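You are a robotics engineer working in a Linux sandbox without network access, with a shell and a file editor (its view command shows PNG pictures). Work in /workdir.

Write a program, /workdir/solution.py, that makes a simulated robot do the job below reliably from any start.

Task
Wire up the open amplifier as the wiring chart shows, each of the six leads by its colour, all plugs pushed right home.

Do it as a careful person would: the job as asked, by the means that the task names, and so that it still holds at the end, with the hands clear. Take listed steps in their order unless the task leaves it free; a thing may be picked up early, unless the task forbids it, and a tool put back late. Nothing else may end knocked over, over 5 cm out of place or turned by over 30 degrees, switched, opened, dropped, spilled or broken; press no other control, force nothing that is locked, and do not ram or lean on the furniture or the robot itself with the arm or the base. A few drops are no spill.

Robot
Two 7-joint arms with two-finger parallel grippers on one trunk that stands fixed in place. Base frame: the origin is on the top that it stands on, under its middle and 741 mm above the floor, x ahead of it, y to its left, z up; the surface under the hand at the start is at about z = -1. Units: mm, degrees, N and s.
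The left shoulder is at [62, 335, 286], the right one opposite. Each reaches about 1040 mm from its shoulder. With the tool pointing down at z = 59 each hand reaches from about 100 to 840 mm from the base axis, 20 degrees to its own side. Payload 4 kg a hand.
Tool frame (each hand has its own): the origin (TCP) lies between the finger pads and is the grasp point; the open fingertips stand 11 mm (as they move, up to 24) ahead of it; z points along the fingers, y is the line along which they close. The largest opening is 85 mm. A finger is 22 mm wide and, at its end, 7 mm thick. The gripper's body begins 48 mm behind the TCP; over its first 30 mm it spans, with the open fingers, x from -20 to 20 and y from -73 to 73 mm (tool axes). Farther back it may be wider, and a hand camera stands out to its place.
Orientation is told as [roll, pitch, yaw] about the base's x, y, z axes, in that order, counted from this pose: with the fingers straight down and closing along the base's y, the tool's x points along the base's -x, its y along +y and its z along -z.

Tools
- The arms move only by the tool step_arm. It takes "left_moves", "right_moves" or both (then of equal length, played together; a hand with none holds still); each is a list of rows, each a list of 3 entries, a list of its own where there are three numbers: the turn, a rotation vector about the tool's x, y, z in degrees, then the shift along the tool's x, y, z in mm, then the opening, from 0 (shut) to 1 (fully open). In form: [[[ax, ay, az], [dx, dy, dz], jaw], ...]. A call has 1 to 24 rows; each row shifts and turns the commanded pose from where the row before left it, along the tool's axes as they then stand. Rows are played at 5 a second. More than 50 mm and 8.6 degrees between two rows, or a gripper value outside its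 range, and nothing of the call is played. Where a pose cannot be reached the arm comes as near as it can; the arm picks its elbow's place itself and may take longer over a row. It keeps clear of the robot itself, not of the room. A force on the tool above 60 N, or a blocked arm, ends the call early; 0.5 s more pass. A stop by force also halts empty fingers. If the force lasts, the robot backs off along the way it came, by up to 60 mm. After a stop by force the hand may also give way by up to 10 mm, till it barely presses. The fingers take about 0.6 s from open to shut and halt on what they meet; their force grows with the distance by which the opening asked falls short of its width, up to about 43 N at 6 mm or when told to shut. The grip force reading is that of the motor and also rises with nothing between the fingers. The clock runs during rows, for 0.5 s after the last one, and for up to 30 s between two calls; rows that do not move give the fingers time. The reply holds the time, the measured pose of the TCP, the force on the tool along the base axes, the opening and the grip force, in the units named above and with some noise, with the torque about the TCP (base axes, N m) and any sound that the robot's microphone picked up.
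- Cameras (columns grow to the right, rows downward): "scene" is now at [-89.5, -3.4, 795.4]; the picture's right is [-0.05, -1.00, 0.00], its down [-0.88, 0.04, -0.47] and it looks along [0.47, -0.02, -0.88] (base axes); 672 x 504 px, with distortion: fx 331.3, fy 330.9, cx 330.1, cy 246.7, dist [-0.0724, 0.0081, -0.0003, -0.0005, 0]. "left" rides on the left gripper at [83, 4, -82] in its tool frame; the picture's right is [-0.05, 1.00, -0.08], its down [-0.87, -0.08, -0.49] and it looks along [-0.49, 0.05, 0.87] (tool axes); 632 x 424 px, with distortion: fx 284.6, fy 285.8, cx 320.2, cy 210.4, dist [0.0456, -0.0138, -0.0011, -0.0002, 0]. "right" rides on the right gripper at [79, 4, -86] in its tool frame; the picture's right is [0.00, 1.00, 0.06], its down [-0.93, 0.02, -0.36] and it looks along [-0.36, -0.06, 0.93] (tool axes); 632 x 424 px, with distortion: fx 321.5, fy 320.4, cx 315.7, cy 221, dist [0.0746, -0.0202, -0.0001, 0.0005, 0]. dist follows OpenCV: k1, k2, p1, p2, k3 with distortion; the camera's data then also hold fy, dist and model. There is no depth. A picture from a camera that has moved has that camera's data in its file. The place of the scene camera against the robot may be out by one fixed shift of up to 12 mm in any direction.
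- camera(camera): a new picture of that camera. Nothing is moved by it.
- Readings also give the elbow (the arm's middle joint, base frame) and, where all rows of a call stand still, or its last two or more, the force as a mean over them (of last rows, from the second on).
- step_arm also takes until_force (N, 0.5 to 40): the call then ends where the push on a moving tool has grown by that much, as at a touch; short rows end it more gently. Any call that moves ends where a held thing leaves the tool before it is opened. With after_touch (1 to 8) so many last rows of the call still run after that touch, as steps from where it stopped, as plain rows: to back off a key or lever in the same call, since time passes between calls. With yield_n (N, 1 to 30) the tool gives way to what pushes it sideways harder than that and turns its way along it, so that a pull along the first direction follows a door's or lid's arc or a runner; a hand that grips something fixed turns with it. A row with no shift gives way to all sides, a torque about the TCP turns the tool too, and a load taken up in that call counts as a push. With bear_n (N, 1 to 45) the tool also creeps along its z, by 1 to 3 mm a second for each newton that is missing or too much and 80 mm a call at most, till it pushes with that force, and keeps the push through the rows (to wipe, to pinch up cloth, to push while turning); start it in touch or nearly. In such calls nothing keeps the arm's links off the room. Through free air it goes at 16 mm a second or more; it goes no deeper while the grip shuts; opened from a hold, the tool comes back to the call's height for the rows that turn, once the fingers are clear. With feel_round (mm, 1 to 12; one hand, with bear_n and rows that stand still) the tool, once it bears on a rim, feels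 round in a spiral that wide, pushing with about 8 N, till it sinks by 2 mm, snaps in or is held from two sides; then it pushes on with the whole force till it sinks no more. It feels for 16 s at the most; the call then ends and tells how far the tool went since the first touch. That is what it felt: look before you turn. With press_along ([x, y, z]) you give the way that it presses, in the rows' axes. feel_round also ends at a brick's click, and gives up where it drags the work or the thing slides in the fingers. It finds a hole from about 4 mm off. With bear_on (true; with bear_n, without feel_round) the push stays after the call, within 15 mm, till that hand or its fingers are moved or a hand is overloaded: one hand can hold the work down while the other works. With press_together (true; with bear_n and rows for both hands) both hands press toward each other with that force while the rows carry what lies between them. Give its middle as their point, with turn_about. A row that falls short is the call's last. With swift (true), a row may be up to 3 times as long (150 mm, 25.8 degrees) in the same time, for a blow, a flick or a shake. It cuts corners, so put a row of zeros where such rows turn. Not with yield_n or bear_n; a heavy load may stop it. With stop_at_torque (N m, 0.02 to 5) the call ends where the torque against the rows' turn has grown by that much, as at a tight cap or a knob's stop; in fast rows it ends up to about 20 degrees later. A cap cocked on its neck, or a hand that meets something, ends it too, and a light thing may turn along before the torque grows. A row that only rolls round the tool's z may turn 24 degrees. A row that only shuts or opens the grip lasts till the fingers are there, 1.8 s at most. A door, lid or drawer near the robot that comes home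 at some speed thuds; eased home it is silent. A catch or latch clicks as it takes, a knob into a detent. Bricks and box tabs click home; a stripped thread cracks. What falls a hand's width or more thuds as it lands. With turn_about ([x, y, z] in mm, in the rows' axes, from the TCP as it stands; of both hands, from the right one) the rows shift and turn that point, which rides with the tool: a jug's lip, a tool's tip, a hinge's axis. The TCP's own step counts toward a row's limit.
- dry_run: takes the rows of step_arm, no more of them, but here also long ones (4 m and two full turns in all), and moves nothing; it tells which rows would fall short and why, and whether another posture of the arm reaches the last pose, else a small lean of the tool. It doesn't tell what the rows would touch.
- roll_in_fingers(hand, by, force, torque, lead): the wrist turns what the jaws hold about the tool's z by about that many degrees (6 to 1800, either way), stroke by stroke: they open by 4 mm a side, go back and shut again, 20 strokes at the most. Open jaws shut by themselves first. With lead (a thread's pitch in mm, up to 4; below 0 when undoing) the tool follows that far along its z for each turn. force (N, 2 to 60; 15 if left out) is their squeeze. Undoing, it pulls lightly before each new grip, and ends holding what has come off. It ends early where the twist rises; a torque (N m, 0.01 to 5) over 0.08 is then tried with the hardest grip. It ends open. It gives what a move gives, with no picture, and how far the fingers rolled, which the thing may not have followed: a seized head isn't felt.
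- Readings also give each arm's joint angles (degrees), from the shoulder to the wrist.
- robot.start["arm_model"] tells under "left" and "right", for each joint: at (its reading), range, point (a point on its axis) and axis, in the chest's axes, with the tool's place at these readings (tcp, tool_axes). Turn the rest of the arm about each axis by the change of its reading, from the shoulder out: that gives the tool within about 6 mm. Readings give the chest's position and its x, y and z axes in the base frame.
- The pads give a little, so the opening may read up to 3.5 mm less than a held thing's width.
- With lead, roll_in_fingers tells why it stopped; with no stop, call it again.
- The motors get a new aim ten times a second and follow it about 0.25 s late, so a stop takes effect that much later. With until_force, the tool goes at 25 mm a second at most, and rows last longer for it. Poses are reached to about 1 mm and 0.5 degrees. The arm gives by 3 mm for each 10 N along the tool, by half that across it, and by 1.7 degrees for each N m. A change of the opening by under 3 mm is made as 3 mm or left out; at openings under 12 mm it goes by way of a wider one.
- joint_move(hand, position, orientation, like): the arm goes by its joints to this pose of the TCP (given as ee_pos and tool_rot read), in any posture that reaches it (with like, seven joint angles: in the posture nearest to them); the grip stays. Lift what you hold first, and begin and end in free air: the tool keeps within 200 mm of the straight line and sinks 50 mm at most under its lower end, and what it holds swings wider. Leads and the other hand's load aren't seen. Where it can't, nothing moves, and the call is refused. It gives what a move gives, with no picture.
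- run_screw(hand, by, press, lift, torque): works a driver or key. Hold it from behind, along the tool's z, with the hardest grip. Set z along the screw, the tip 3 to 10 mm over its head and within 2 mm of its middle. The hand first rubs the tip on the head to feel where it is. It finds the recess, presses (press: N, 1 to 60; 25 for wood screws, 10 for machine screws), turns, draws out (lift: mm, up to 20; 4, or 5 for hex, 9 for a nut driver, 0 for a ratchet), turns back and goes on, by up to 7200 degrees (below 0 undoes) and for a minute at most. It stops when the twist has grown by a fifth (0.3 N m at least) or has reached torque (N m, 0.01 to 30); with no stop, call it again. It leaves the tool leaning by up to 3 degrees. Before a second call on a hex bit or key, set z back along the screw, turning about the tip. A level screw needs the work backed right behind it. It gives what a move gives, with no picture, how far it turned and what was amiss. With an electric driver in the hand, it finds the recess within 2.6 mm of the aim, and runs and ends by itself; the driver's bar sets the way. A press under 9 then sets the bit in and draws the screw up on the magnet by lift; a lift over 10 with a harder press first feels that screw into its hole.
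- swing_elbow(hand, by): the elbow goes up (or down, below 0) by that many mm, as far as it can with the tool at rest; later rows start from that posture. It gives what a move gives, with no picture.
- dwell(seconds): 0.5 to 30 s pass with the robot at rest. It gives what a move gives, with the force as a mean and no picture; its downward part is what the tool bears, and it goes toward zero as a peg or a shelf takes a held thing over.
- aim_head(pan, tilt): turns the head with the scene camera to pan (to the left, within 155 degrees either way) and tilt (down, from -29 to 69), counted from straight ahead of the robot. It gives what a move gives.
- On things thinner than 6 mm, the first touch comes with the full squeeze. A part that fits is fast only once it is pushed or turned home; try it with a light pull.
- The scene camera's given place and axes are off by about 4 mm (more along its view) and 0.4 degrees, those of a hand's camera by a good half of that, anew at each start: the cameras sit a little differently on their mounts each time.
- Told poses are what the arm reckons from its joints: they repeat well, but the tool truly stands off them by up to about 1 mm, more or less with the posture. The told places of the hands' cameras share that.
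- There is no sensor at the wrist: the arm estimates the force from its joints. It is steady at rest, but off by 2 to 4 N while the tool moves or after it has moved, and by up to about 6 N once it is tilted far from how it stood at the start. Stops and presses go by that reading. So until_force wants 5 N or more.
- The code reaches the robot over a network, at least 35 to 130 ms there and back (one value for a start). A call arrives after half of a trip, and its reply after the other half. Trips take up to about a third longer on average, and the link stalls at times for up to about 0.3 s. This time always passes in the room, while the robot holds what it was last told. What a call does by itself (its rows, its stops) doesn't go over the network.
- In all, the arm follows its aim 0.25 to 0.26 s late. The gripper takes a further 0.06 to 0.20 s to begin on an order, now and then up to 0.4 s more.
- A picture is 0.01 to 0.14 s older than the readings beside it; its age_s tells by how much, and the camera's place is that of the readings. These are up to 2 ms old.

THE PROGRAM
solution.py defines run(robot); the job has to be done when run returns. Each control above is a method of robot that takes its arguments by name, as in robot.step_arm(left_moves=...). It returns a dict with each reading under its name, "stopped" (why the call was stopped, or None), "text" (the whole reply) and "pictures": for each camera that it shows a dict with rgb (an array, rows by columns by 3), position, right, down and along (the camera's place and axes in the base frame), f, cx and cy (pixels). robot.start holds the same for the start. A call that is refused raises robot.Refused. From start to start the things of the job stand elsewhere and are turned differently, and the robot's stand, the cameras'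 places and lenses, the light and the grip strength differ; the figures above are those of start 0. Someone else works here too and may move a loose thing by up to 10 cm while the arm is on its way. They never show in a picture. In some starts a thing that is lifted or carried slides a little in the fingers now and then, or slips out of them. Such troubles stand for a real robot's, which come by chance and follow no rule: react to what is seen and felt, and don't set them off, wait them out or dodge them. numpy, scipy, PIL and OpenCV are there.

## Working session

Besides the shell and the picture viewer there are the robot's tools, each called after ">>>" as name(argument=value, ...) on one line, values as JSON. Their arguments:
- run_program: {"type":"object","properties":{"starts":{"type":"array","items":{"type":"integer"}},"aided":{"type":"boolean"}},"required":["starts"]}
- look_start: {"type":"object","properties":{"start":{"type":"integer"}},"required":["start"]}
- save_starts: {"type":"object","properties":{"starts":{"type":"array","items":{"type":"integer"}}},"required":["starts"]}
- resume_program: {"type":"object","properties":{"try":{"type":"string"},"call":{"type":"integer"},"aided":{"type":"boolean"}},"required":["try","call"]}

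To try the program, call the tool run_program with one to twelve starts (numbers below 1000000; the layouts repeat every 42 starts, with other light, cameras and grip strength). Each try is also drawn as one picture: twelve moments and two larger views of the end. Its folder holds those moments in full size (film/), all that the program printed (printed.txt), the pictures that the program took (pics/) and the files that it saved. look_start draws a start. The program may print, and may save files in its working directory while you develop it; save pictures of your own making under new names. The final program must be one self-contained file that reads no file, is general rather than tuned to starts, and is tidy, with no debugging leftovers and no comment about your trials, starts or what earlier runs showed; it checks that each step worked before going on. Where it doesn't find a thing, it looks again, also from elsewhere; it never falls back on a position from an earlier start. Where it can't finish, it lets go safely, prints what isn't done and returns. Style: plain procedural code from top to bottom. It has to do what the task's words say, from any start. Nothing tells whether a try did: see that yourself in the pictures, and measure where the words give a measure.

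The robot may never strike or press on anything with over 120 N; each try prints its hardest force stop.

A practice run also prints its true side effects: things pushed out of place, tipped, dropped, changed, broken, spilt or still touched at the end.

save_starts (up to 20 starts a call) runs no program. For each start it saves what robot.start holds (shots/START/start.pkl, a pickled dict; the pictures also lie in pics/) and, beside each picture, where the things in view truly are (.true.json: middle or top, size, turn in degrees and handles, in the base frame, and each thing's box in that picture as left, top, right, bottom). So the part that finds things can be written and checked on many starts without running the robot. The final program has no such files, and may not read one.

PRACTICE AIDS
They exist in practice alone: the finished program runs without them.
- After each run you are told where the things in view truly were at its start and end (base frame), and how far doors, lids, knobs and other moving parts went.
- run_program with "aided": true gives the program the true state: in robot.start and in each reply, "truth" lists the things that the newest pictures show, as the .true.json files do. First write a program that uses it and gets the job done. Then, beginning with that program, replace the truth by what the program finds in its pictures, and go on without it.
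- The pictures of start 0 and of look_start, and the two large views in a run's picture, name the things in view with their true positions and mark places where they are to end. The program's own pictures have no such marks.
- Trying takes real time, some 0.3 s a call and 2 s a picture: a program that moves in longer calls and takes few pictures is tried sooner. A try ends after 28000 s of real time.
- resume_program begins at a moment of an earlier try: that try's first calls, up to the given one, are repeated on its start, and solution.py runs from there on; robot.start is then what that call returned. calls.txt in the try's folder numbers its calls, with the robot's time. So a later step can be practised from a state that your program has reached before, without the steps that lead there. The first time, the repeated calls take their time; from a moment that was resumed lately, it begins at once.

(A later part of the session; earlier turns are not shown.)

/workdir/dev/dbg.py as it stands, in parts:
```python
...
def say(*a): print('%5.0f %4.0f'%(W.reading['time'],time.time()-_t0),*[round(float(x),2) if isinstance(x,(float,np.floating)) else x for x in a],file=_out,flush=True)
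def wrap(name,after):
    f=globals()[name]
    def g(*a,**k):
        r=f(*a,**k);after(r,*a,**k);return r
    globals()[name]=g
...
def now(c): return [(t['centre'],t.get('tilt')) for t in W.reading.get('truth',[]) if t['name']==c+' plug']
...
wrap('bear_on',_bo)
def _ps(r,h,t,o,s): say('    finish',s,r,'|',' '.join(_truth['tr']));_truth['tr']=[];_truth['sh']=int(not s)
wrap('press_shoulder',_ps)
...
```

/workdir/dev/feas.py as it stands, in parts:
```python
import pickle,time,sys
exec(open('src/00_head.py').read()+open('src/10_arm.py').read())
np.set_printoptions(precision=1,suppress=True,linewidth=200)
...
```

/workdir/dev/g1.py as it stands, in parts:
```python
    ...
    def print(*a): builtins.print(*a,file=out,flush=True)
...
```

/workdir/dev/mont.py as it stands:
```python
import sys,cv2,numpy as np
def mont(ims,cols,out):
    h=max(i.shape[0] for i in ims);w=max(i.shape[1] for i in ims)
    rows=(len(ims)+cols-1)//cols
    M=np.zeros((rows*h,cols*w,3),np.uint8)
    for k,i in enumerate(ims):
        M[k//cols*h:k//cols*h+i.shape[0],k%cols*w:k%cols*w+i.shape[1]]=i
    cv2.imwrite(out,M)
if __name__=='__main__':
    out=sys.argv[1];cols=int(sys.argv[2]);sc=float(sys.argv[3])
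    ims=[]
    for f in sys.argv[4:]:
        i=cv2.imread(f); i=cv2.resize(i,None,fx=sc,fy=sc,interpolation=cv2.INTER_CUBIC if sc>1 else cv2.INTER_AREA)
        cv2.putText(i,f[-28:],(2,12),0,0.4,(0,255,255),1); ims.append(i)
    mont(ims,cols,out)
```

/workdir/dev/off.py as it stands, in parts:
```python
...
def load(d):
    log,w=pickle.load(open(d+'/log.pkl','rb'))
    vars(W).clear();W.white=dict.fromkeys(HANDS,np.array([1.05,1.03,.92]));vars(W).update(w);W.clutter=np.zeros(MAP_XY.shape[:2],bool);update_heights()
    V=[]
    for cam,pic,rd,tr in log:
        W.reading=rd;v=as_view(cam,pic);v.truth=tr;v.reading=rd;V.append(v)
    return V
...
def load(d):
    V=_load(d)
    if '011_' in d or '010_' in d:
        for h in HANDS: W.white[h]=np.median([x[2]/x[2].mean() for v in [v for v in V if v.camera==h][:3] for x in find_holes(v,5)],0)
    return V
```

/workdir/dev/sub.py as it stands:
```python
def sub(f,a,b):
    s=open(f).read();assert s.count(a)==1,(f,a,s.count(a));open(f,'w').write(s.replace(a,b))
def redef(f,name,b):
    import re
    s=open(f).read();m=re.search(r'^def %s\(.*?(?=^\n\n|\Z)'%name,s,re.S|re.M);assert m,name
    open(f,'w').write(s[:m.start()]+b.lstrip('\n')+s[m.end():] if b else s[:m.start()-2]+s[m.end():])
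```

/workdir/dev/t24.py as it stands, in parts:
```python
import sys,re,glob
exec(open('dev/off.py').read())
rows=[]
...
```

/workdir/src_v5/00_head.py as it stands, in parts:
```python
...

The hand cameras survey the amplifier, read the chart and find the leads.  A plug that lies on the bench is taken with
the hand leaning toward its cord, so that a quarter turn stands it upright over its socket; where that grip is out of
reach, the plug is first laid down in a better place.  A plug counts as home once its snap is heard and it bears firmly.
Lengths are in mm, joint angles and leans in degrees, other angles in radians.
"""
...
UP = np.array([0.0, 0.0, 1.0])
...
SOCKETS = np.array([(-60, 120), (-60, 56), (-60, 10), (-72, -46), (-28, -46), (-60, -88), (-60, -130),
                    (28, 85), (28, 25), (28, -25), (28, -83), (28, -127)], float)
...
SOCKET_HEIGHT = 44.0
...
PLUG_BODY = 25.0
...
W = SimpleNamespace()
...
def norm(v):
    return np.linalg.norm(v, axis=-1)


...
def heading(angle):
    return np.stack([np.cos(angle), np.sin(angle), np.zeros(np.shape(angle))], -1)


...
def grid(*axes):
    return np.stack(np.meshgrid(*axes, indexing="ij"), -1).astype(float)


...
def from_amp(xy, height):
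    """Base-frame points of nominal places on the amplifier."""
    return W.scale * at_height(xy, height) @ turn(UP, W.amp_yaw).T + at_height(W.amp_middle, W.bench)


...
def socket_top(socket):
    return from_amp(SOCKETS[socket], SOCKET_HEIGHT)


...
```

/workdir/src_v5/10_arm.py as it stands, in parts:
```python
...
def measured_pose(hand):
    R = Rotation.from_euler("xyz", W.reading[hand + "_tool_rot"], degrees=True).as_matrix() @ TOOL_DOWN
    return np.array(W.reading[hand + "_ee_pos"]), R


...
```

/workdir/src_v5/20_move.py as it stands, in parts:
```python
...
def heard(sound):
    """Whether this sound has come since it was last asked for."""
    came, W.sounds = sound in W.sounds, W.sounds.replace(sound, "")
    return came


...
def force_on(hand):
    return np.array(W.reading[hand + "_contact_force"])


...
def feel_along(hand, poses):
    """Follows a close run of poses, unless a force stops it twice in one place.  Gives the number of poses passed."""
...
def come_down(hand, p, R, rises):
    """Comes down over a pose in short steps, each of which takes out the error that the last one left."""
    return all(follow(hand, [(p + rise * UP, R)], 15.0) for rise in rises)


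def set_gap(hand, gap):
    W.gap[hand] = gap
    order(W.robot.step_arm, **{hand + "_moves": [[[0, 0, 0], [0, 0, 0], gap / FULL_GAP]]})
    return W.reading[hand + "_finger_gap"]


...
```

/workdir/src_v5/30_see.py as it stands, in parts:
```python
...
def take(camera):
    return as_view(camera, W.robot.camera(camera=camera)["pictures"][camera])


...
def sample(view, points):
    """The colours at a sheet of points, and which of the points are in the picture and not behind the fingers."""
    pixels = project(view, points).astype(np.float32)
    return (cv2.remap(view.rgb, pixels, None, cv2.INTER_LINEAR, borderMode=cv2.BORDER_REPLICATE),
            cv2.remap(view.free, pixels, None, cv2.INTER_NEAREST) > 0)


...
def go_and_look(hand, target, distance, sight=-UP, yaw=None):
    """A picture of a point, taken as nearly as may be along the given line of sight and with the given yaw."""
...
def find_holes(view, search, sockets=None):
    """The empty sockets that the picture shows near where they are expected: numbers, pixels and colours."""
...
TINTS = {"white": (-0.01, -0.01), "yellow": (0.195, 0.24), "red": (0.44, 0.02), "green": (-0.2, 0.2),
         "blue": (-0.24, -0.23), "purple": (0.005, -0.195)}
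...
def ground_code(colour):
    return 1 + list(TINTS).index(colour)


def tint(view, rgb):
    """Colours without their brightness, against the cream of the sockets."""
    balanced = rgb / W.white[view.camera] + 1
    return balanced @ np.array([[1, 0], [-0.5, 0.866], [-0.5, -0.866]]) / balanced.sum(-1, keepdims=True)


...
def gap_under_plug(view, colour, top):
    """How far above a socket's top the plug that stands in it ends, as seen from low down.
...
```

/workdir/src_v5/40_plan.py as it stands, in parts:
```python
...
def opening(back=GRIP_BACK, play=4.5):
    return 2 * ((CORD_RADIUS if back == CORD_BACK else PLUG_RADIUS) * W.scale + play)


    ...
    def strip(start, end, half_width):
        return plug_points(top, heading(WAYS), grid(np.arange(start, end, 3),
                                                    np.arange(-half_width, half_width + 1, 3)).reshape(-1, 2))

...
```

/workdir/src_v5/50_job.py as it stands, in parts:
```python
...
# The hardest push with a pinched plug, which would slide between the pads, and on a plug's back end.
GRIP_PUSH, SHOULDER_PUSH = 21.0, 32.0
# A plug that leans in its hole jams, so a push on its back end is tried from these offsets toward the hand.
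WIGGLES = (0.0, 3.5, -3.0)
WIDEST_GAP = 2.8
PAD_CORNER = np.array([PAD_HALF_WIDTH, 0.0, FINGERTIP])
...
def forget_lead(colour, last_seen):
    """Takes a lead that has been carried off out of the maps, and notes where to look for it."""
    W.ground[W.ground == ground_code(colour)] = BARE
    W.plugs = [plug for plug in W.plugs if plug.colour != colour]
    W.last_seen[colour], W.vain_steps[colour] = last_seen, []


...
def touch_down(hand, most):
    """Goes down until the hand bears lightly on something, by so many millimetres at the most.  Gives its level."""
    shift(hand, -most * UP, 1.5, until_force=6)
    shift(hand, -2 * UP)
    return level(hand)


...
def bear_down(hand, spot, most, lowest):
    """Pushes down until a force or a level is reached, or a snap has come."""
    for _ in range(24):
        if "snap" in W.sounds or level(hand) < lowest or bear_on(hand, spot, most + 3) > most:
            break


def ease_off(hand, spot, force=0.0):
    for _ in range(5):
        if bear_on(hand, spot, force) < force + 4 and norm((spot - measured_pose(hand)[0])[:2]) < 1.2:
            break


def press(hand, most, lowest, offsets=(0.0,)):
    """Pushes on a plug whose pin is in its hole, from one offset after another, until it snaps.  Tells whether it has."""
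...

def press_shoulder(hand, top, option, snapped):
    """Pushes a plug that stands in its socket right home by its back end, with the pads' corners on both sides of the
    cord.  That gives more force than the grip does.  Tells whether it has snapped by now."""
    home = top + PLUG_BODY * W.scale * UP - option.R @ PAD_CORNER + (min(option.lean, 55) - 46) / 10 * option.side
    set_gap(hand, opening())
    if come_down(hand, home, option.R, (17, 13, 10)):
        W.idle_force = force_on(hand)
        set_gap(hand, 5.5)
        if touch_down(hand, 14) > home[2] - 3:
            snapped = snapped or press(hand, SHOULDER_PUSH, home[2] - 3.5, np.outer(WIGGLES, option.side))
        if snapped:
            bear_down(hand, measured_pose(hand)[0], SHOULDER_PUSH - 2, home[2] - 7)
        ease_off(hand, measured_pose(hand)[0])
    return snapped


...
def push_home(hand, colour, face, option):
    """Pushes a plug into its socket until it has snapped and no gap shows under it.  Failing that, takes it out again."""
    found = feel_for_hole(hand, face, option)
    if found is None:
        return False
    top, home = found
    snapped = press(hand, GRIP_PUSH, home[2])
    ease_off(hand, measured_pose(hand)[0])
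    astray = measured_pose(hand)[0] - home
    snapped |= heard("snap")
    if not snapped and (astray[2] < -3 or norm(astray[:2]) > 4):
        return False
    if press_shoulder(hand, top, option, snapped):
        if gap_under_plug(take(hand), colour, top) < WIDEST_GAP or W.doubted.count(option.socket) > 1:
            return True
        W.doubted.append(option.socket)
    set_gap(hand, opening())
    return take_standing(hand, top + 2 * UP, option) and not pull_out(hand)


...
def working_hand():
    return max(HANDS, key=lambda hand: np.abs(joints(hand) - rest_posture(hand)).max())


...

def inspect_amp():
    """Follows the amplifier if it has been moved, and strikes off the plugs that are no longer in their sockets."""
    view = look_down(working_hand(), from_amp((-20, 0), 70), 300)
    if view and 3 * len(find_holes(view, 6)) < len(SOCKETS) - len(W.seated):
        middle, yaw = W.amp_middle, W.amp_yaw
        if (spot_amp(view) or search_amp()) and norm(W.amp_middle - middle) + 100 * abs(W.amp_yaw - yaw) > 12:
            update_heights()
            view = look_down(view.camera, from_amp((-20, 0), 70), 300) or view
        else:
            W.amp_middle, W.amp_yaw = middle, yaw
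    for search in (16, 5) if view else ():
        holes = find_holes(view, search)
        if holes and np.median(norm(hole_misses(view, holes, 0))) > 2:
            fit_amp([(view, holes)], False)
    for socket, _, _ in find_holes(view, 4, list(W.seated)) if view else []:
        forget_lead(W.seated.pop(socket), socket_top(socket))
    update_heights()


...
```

View /tmp/m.png

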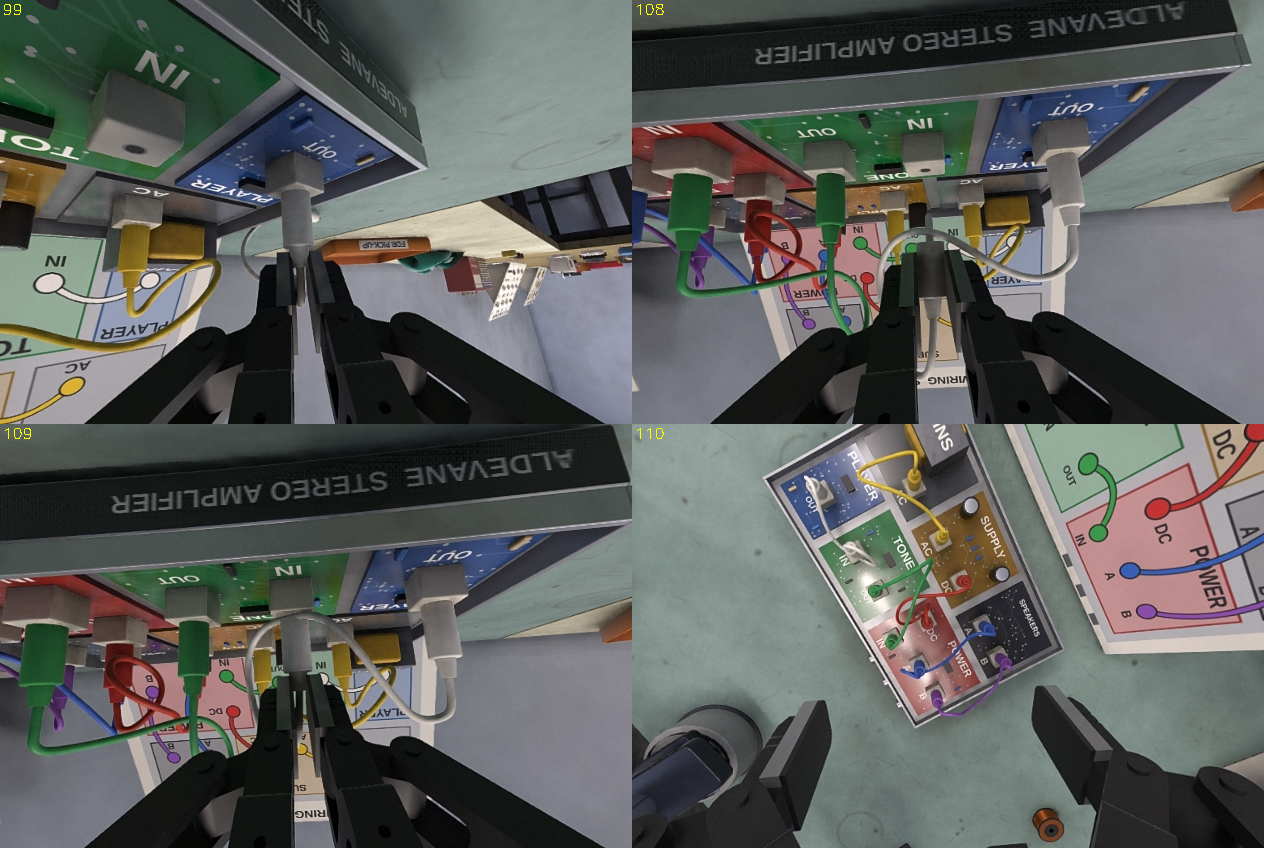

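```bash
cd /workdir; cat > dev/t30.py <<'E'
import sys,re,numpy as np
for d in sys.argv[1:]:
    rows=[];cur={}
    for l in open(d+'/log.txt'):
        m=re.search(r'bear (\S+) (True|False) .*\|(.*)',l)
        if m:
            st=[x.split(',') for x in m[3].split()]
            f=[int(x[2]) for x in st]
            if m[2]=='True': cur['snap']=(max(f[-3:]) if f else 0, 'g' if float(m[1])<28 else 's', st[-1][3].strip('!') if st else '')
        m=re.search(r'GAP #(\d+) (\S+) (?:\(\[(\S+), (\S+), (\S+)\], (\d+)\) (\S+))?',l)
        if m: cur['gap']=(m[1],m[2],m[5],m[7])
        m=re.search(r'route sock (\d+) side \S+ way (\S+)',l)
        if m: cur={'first':m[2]!='False'}
        m=re.search(r'PUSH (\d+) (True|False)',l)
        if m: cur['s']=int(m[1]);cur['ok']=m[2]=='True';rows.append(cur);cur={}
    o=[]
    for jack in (1,0):
        rs=[r for r in rows if (r['s']<4)==jack]
        zs=[float(r['gap'][2]) for r in rs if 'gap' in r and r['gap'][2]]
        z0=np.median(zs) if zs else 0
        for r in rs:
            t='%d%s:'%(r['s'],'' if r.get('first') else "'")
            t+= '%d%s'%(r['snap'][0],r['snap'][1].replace('g','')) if 'snap' in r else '-'
            if 'gap' in r and r['gap'][2] and abs(float(r['gap'][2])-z0)>1.2: t+='[dz%.0f gap%s #%s]'%(float(r['gap'][2])-z0,r['gap'][1],r['gap'][0])
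            if not r['ok']: t+='X'
            o.append(t)
        o.append('|')
    print(d[5:8],d[14:],' '.join(o))
E
python dev/t30.py runs/02[4568]_*
```

```text
024 42 | |
025 84 3:26s 2':16 0:24s 1':15 | 7:15 8':15 4:25s 9':14 5:16 10':10 11:15 6':-X 6':24s |
025 92 | 8:14[dz-4 gap-0.2 #18] 7':14[dz-4 gap0.0 #25] 4:15s[dz-4 gap0.6 #33] 9':-X 9':-X 9':-X 9':-X |
026 54 2:25s 3':14 0:26s 0:24s 1':-X | 8:24s 7':3s 4:25s 9':-X 9':27s 10:15 5':15 11:25s 6':25s |
026 55 0:15 1':15 2:25sX 2:26s 3':17 | 7:16 8':16 4:27s 9':25s 10:16 5':15 11:14 6':27s |
026 56 2:25s 3':-X 3':24s 0:-X 0:26s 1':26s | 7:15 8':26s 4:15 9':14 5:15 10':-X 11:15 6':16 10':2s |
026 57 3:25s 2':26s 1:24s 0':14 | 7:18 8':16 4:17 4:16 9':16 5:24s 10:27s 5':15 11:27s 6':17 |
026 58 2:15 3':16 1:25s 0':24s | 7:3s 7:-X 7:15 4:15 10:16 5':25s 11:15 6':4s 9':28s |
026 59 2:14 3':17 1:25s 0':16 | 7:15 4:24s 9':-X 9':25s 5:14 10':14 11:15 6':6s 8':25s |
026 60 3:17 2':15 0:18 1':15 | 7:24s 7:25s 8':15 4:28s 9':15 5:26s 10':15 11:15 6':24s |
026 61 3:16 2':24s 0:24s 1':27s | 7:2s 7:14 8':15 4:17 9':15 5:16 10':-X 10':27s 11:-X 11:27sX 6:25s 11':-X 11':25s |
026 89 2:15 3':15 0:25s 1':16 | 7:16 8':-X 8':25s 4:24s 9':17 5:25s 10':25s 11:14 6':16 |
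026 90 2:14 3:16 2':26s 0:16 1':24s | 4:16 9':-X 9':-X 4:26s 4:17 4:15 9':-X 4:24s 9':24s 5:26s 10':28s 11:15 6':25s 7:14 8':16 |
026 92 2:25s 3':11s 1:27s 0':24s | 8:16 7':15 4:12s 9':7s 5:15 10':-X 10':12s 6:12sX 6:16[dz-51 gap0.2 #115] 11':10s |
026 95 3:18 2':16 0:27s 1':17 | 7:15 8':32s 4:24s 9':25s 5:27s 10':14 6:-X 11:24s 6':15 |
028 100 3:12 2':19 0:13 1':19s | 7:18 8':-X 8':17 4:15 9':18s 5:18 10':17 11:16 6':17 |
028 102 3:16 2':15 0:12 1':25s | 7:13s 8':10 4:16 9':8 5:15 10':17 11:22s 6':16 |
028 103 3:17 2':12 1:19s 0:15s 1':20 | 7:20s 8':9 4:12 9':8 5:14 10':13 11:18 6':12 |
028 126 3:13 2':20s 0:19 1':32s[dz2 gap1.4 #109] | 7:18 8':20 4:15 9':17s 5:18s 10':9 11:19s 6':19s |
028 129 3:20 2':11 1:15X 0:13 1':20 | 7:13 8':18s 4:14 9':10 5:13 10':11 11:15s 6':14 |
028 132 3:13 2':15 1:18 0':11 | 7:20 8':11 4:20 9':11[dz-17 gap2.8 #51] 5:27s 10':18 6:-X 6:19 11':-X 11':26s |
028 133 0:20 1':17 3:12 2':15 | 7:10 8':16 4:13 9':8 5:12 10:11 5':11 11:24s 6':14 |
028 134 2:19 3':19 0:22s 1':35s | 4:11 4:13 9':13 8:11 8:12 8:14 7:11 8':10s 5:13 10':11 6:20s 11':13 |
028 136 0:17 0:16 1':32s 2:19 3':16s | 8:10 7':24s 4:16 9':15 5:15 10':13 6:15 11':13 |
028 96 0:11 1':12 2:16 3':19 | 8:17s 8:17 7':16 4:21s 4:29s 9':10 5:12 10':17 11:10 6':17 |
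028 97 3:21s 2':17 1:18 0':19 | 7:11 8':19 4:17 9':20 5:13 10':14 11:7 6':16 |
028 99 3:11 2':18 1:30s 0:28s 1':9 | 7:11 8':18 4:10 4:10 9':12 5:15 10':10 11:17 6':10 |
```

```bash
cd /workdir; cat > dev/t31.py <<'E'
import sys,re,numpy as np
for d in sys.argv[1:]:
    o=[];sc=1
    for l in open(d+'/log.txt'):
        m=re.search(r'study True \[.*?\] \S+ \S+ (\S+)',l)
        if m: sc=float(m[1])
        m=re.search(r'take_up \[ *(\S+) +\S+ +(\S+) *\]',l)
        if m: f=float(m[1]),float(m[2])
        if 'find' in l and ' pull ' in l: f=None
        m=re.search(r'finish \S+ True \|(.*)',l)
        if m: st=[x.strip('!').split(',') for x in m[1].split()];pk=max(st[1:] or st,key=lambda x:int(x[2]));la=st[-1]
        m=re.search(r'PUSH (\d+) True.*lean (\S+)',l)
        if m and f:
            L=np.radians(float(m[2]));z=float(pk[1])-(11-f[0])*np.cos(L)-(23.5-f[1])*np.sin(L)-25*sc
            o.append('%s:%.1f/%s'%(m[1],z,pk[2]))
    print(d[14:],sc,' '.join(o))
E
python dev/t31.py runs/028_*
```

```text
100 1.006 7:0.1/32 8:-0.4/31 4:-0.7/30 9:-1.4/31 3:-0.5/33 2:-0.5/31 5:-0.8/30 10:-0.5/30 11:-1.1/31 6:-0.3/31 0:0.2/31 1:-0.7/30
102 0.94 7:-3.4/31 8:-0.2/30 4:-0.6/31 9:-1.3/31 3:-1.0/32 2:-1.0/30 5:-1.0/33 10:2.5/32 11:-2.5/32 6:-0.8/31 0:0.5/31 1:-1.2/33
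103 1.022 7:1.1/31 8:3.9/32 4:1.2/31 9:3.4/30 3:2.5/33 2:1.0/32 5:-0.4/32 10:2.9/33 11:3.5/31 6:3.6/30 1:1.0/32 1:2.3/33
126 1.029 7:-1.0/30 8:6.7/30 4:-1.6/31 9:-0.9/33 3:-1.1/31 2:-0.3/31 5:-1.5/31 10:-1.0/31 11:0.5/31 6:-0.4/30 0:-1.5/31 1:0.3/10
129 1.012 7:1.0/31 8:-1.4/30 4:0.0/30 9:-0.8/30 3:-1.1/31 2:-1.3/31 5:-1.0/31 10:1.5/33 11:-1.4/31 6:0.5/32 0:-0.8/30 1:-1.6/34
132 0.93 7:0.1/30 8:-0.5/33 4:-0.5/32 9:-1.7/0 3:0.8/32 2:-0.3/31 1:-0.9/31 0:-0.3/32 5:-0.1/4 10:0.2/31 6:1.8/30 11:-1.1/31
133 0.993 7:-0.1/30 8:-1.0/30 0:-0.0/31 1:-1.0/30 3:-1.4/32 2:-0.5/30 4:-0.4/30 9:-1.5/32 5:-0.3/30 5:-1.0/30 11:-1.6/32 6:-1.0/30
134 1.07 4:3.6/32 9:6.6/32 2:-0.5/33 3:5.4/30 8:3.1/33 8:6.8/33 5:7.2/35 10:8.6/30 0:5.4/30 1:3.0/32 6:4.2/32 11:8.2/30
136 1.006 8:-0.1/31 7:0.2/30 0:2.1/32 1:0.6/30 4:-0.6/30 9:3.1/30 2:1.8/32 3:-0.8/33 5:-0.9/30 10:2.5/30 6:1.3/31 11:-0.3/31
96 1.092 0:-1.2/34 1:7.1/31 8:0.4/30 7:7.2/30 4:0.8/33 9:1.4/30 2:2.1/32 3:2.3/30 5:-1.1/34 10:7.0/32 11:0.4/31 6:6.7/30
97 0.94 7:-2.4/32 8:1.3/31 4:-2.0/32 9:-0.3/31 3:-2.8/32 2:-1.1/33 5:5.5/32 10:-1.1/32 11:-1.0/32 6:-3.0/31 1:0.5/33 0:-2.5/30
99 1.036 7:1.7/31 8:-4.9/31 4:-2.5/31 9:-2.2/31 3:-2.3/33 2:-1.8/31 1:-2.6/32 1:-2.1/33 5:-2.1/32 10:-2.0/33 11:-1.1/32 6:-0.0/31
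```

```bash
cd /workdir; cat dev/off.py dev/sub.py; cat > dev/t32.py <<'E'
exec(open('dev/off.py').read())
import re
def meas(v,s,c):
    xy=grid(np.arange(-4.5,4.6,0.75),np.arange(-4.5,4.6,0.75))
    rgb,free=sample(v,from_amp(SOCKETS[s]+xy,SOCKET_HEIGHT));m=norm(xy)<4.7
    rgb=rgb[m]
    own=(norm(tint(v,rgb)[:,None]-np.array(list(TINTS.values()))*0.8).argmin(1)==list(TINTS).index(c)).mean()
    l=rgb.mean(1)
    return own,l[norm(xy)[m]<2.5].min()/np.median(l),free.all()
R=[]
for d in sys.argv[1:]:
    V=load(d);seated={};col={s:c for c in W.wiring for s in W.wiring[c]}
    for l in open(d+'/log.txt'):
        m=re.search(r'find (\w+) pull',l)
        if m: seated={s:c for s,c in seated.items() if c!=m[1]}
        m=re.search(r'GAP #(\d+)',l)
        if m: g=int(m[1])
        m=re.search(r'PUSH (\d+) True',l)
        if m and g+1<len(V):
            seated[int(m[1])]=col[int(m[1])];v=V[g+1]
            for s in range(12): R.append((d[5:],g+1,s,col[s],s in seated)+meas(v,s,col[s]))
for c in TINTS:
    for st in (True,False):
        a=np.array([r[5:7] for r in R if r[3]==c and r[4]==st and r[7]])
        if len(a): print(c,st,len(a),np.percentile(a[:,0],[0,1,5,50,95,99,100]).round(2),np.percentile(a[:,1],[0,1,5,50,95,99,100]).round(2))
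print([r[:3]+(round(r[5],2),) for r in R if r[4] and r[5]<0.5 and r[7]][:30]); print('notfree',sum(not r[7] for r in R))
E
python dev/t32.py runs/028_* runs/026_*
```

```text
import pickle,glob,sys,time
sys.path.insert(0,'dev')
from mont import mont
exec(''.join(open(f).read() for f in sorted(glob.glob('src/*.py'))))
np.set_printoptions(precision=2,suppress=True,linewidth=200)
def load(d):
    log,w=pickle.load(open(d+'/log.pkl','rb'))
    vars(W).clear();W.white=dict.fromkeys(HANDS,np.array([1.05,1.03,.92]));vars(W).update(w);W.clutter=np.zeros(MAP_XY.shape[:2],bool);update_heights()
    V=[]
    for cam,pic,rd,tr in log:
        W.reading=rd;v=as_view(cam,pic);v.truth=tr;v.reading=rd;V.append(v)
    return V
_load=load
def load(d):
    V=_load(d)
    if '011_' in d or '010_' in d:
        for h in HANDS: W.white[h]=np.median([x[2]/x[2].mean() for v in [v for v in V if v.camera==h][:3] for x in find_holes(v,5)],0)
    return V
def sub(f,a,b):
    s=open(f).read();assert s.count(a)==1,(f,a,s.count(a));open(f,'w').write(s.replace(a,b))
def redef(f,name,b):
    import re
    s=open(f).read();m=re.search(r'^def %s\(.*?(?=^\n\n|\Z)'%name,s,re.S|re.M);assert m,name
    open(f,'w').write(s[:m.start()]+b.lstrip('\n')+s[m.end():] if b else s[:m.start()-2]+s[m.end():])
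white True 192 [0.13 0.94 1.   1.   1.   1.   1.  ] [0.61 0.66 0.72 0.89 0.96 0.98 0.99]
white False 364 [0.67 1.   1.   1.   1.   1.   1.  ] [0.14 0.15 0.18 0.31 0.44 0.5  0.6 ]
yellow True 489 [0.   0.89 1.   1.   1.   1.   1.  ] [0.4  0.65 0.74 0.87 0.94 0.95 0.97]
yellow False 93 [0.   0.   0.   0.   0.   0.05 0.57] [0.18 0.18 0.21 0.27 0.54 0.57 0.61]
red True 466 [0.   0.11 0.31 1.   1.   1.   1.  ] [0.34 0.48 0.7  0.84 0.93 0.95 0.99]
red False 150 [0. 0. 0. 0. 0. 0. 0.] [0.15 0.19 0.22 0.27 0.62 0.64 0.67]
green True 367 [0.   0.17 0.35 1.   1.   1.   1.  ] [0.44 0.54 0.62 0.79 0.9  0.92 0.94]
green False 249 [0. 0. 0. 0. 0. 0. 0.] [0.25 0.44 0.58 0.93 1.04 1.06 1.07]
blue True 252 [0.   0.46 0.66 1.   1.   1.   1.  ] [0.68 0.71 0.8  0.91 0.97 0.99 0.99]
blue False 350 [0. 0. 0. 0. 0. 0. 0.] [0.14 0.17 0.21 0.29 1.01 1.03 1.05]
purple True 90 [0.   0.34 0.77 1.   1.   1.   1.  ] [0.65 0.72 0.81 0.93 0.98 0.99 0.99]
purple False 452 [0.   0.   0.   0.   0.   0.1  0.12] [0.14 0.17 0.19 0.6  1.   1.03 1.03]
[('028_start102', 79, 3, np.float64(0.22)), ('028_start102', 86, 3, np.float64(0.23)), ('028_start102', 93, 3, np.float64(0.24)), ('028_start102', 100, 3, np.float64(0.22)), ('028_start102', 107, 3, np.float64(0.26)), ('028_start129', 58, 3, np.float64(0.4)), ('028_start129', 67, 3, np.float64(0.44)), ('028_start129', 75, 3, np.float64(0.34)), ('028_start129', 82, 3, np.float64(0.3)), ('028_start129', 93, 3, np.float64(0.17)), ('028_start129', 112, 3, np.float64(0.2)), ('028_start129', 119, 3, np.float64(0.13)), ('028_start132', 52, 9, np.float64(0.36)), ('028_start132', 59, 9, np.float64(0.35)), ('028_start132', 66, 9, np.float64(0.43)), ('028_start132', 73, 9, np.float64(0.42)), ('028_start132', 80, 9, np.float64(0.44)), ('028_start132', 87, 9, np.float64(0.42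)), ('028_start132', 94, 9, np.float64(0.4)), ('028_start132', 107, 9, np.float64(0.36)), ('028_start132', 123, 4, np.float64(0.46)), ('028_start132', 123, 9, np.float64(0.4)), ('028_start97', 68, 4, np.float64(0.34)), ('028_start97', 79, 4, np.float64(0.38)), ('028_start97', 86, 4, np.float64(0.39)), ('028_start97', 93, 4, np.float64(0.37)), ('028_start97', 100, 4, np.float64(0.4)), ('028_start97', 107, 4, np.float64(0.4)), ('028_start97', 115, 4, np.float64(0.4)), ('028_start97', 115, 11, np.float64(0.38))]
notfree 182
```

```bash
cd /workdir; cat > dev/t33.py <<'E'
exec(open('dev/off.py').read())
ims=[]
for a in sys.argv[1:]:
    d,n=a.split(':');V=load('runs/028_start'+d);v=V[int(n)]
    xy=grid(np.arange(-16,16,0.3),np.arange(-16,16,0.3))
    for s in range(12):
        im=sample(v,from_amp(SOCKETS[s]+xy,SOCKET_HEIGHT))[0].astype(np.uint8)[...,::-1].copy()
        cv2.circle(im,(53,53),15,(0,255,255),1);cv2.putText(im,'%s %d'%(a,s),(1,10),0,0.38,(0,255,255),1);ims.append(im)
mont(ims,12,'/tmp/m.png')
E
python dev/t33.py 102:79 129:93 132:52 132:123 97:68 126:110
```

```text
(no output)
```

View /tmp/m.png

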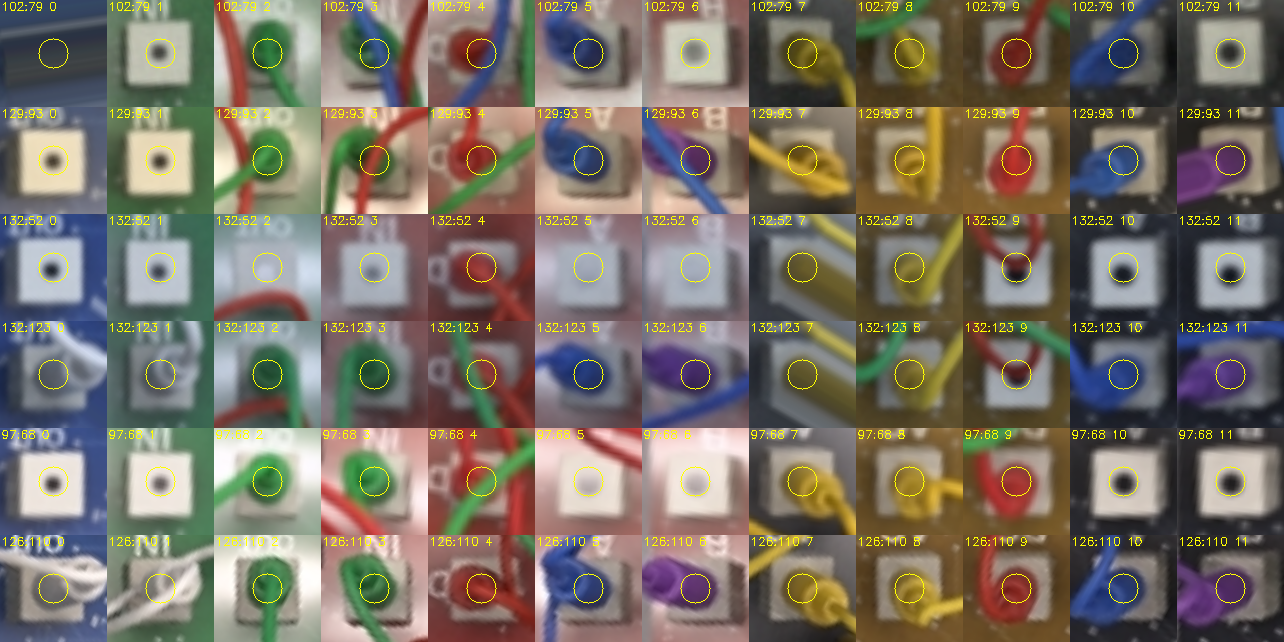

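```bash
cd /workdir; diff -rq src src_v5; cat > /tmp/e.py <<'E'
exec(open('dev/sub.py').read())
J='src/50_job.py';S='src/30_see.py'
if 'def plug_shows' not in open(S).read():
    open(S,'a').write('''

def plug_shows(view, socket):
    """Whether a socket is seen covered by the colour of its plug, with no dark hole in its middle."""
    places = grid(np.arange(-4.5, 4.6, 0.75), np.arange(-4.5, 4.6, 0.75))
    rgb, free = sample(view, from_amp(SOCKETS[socket] + places, SOCKET_HEIGHT))
    codes = 1 + norm(tint(view, rgb)[..., None, :] - 0.8 * np.array(list(TINTS.values()))).argmin(-1)
    light = rgb.mean(-1)
    return (free.all() and (codes[norm(places) < 4.7] == ground_code(W.seated[socket])).mean() > 0.7
            and light[norm(places) < 2.5].min() > 0.62 * np.median(light))
''')
sub(J,'''GRIP_PUSH, SHOULDER_PUSH = 21.0, 32.0
''','''GRIP_PUSH, SHOULDER_PUSH = 21.0, 32.0
# Up to this push, a plug does not snap while the loop of its own cord is caught under it.
WARY_PUSH = 26.0
''')
redef(J,'press_shoulder','''
def press_shoulder(hand, top, option, snapped, most):
    """Pushes a plug that stands in its socket right home by its back end, with the pads' corners on both sides of the
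    cord.  That gives more force than the grip does.  Tells whether it has snapped by now."""
    home = top + PLUG_BODY * W.scale * UP - option.R @ PAD_CORNER + (min(option.lean, 55) - 46) / 10 * option.side
    set_gap(hand, opening())
    if feel_along(hand, [(home + 17 * UP, option.R)]) and come_down(hand, home, option.R, (13, 10)):
        W.idle_force = force_on(hand)
        set_gap(hand, 5.5)
        if touch_down(hand, 14) > home[2] - 3:
            snapped = snapped or press(hand, most, home[2] - 3.5, np.outer(WIGGLES, option.side))
        if snapped:
            bear_down(hand, measured_pose(hand)[0], SHOULDER_PUSH - 2, home[2] - 7)
        ease_off(hand, measured_pose(hand)[0])
    return snapped
''')
sub(J,'''    if press_shoulder(hand, top, option, snapped):
        if gap_under_plug(take(hand), colour, top) < WIDEST_GAP or W.doubted.count(option.socket) > 1:
            return True
        W.doubted.append(option.socket)
''','''    doubts = W.doubted.count(option.socket)
    most = WARY_PUSH if option.landing is None and doubts < 2 else SHOULDER_PUSH
    if press_shoulder(hand, top, option, snapped, most) and (
            doubts > 2 or gap_under_plug(take(hand), colour, top) < WIDEST_GAP):
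        return True
    W.doubted.append(option.socket)
''')
sub(J,'''def inspect_amp():
''','''def plug_is_gone(socket):
    """Whether a socket, looked at from several sides, never shows its plug."""
    blanks = 0
    for way in heading(np.radians([0, 90, -90, 180])):
        view = go_and_look(working_hand(), socket_top(socket), 270, 0.5 * way - UP)
        if view and plug_shows(view, socket):
            return False
        blanks += view is not None
    return blanks > 1


def inspect_amp():
''')
sub(J,'''    for socket, _, _ in find_holes(view, 4, list(W.seated)) if view else []:
        forget_lead(W.seated.pop(socket), socket_top(socket))
''','''    closely = heard("pop") or len(W.seated) == len(SOCKETS)
    for socket in list(W.seated) if view else []:
        if find_holes(view, 4, [socket]) or closely and not plug_shows(view, socket) and plug_is_gone(socket):
            forget_lead(W.seated.pop(socket), socket_top(socket))
''')
sub('src/00_head.py','''The hand cameras survey the amplifier, read the chart and find the leads.  A plug that lies on the bench is taken with
the hand leaning toward its cord, so that a quarter turn stands it upright over its socket; where that grip is out of
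reach, the plug is first laid down in a better place.  A plug counts as home once its snap is heard and it bears firmly.
''','''The hand cameras survey the amplifier, read the chart and find the leads, which are then wired in the order in which the
finished ones stand least in the way.  A plug that lies on the bench is taken with the hand leaning toward its cord, so
that a quarter turn stands it upright over its socket; where that grip is out of reach, the plug or its whole lead is
first laid down in a better place.  The pin feels for the hole, and the plug is pushed until it snaps and then pressed
right home by its back end.  It counts as home while the pictures show it in its socket with no gap under it.
''')
E
python /tmp/e.py; cat >> dev/dbg.py <<'E'
wrap('plug_is_gone',lambda r,s:say('  GONE?',s,r,'#%d'%(len(_log)-1)))
E
sed -i 's/def _ps(r,h,t,o,s):/def _ps(r,h,t,o,s,m):/' dev/dbg.py; sh dev/mk.sh; cat dev/mk.sh; cat dev/brief.py; awk 'length>120' src/*.py | wc -l; awk 'length>124' src/*.py | wc -l
python - <<'E'
exec(open('dev/off.py').read())
for d,n in (('132',52),('132',123),('126',110),('102',107)):
    V=load('runs/028_start'+d);print([int(plug_shows(V[n],s)) for s in range(12)])
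E
```

```text
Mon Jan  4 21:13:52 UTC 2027
cd /workdir; cat src/*.py dev/dbg.py > solution.py; python -m py_compile solution.py && date
import sys,re
for d in sys.argv[1:]:
    o=[];c=None
    for l in open(d+'/log.txt'):
        t=l.split()[0] if l.strip() else ''
        if m:=re.search(r'find (\w+) (\w+)',l):
            if m[1]!=c: c=m[1];o.append('|'+c[0].upper()+t)
            if m[2]!='pick': o.append(m[2])
        elif 'take_up FAILED' in l: o.append('tx')
        elif m:=re.search(r'PUSH (\d+) (\w+) \w+ probes (\d+) shoulder (\d)',l): o.append(m[1]+('s' if m[4]=='1' else '')+('p'+m[3] if m[3]!='1' else '')+('' if m[2]=='True' else 'X'))
        elif 'route None' in l: o.append('noroute')
        elif 'SNAG' in l: o.append('SNAG:'+re.findall(r"'(\w+)'",l)[-1][:4])
        elif 'held thing left' in l: o.append('slip')
        elif 'thud' in l: o.append('thud')
        elif m:=re.search(r'INSPECT #\d+ (\{.*\}|set\(\)) \[ *([-\d.]+) +([-\d.]+)',l):
            if m[1]!='set()' or abs(float(m[2]))+abs(float(m[3]))>6: o.append('INSP%s%d,%d'%(m[1].replace('set()',''),float(m[2]),float(m[3])))
        elif 'travel failed' in l and o[-1]!='TF': o.append('TF')
        elif 'END' in l: o.append('END'+t)
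    print(d.split('start')[1]+':',*o)
19
2
[0, 0, 0, 0, 1, 0, 0, 0, 1, 0, 0, 0]
[1, 1, 1, 1, 0, 1, 1, 0, 1, 0, 1, 1]
[1, 1, 1, 1, 1, 1, 1, 1, 1, 1, 1, 1]
[0, 1, 1, 0, 0, 1, 1, 1, 1, 1, 1, 1]
```

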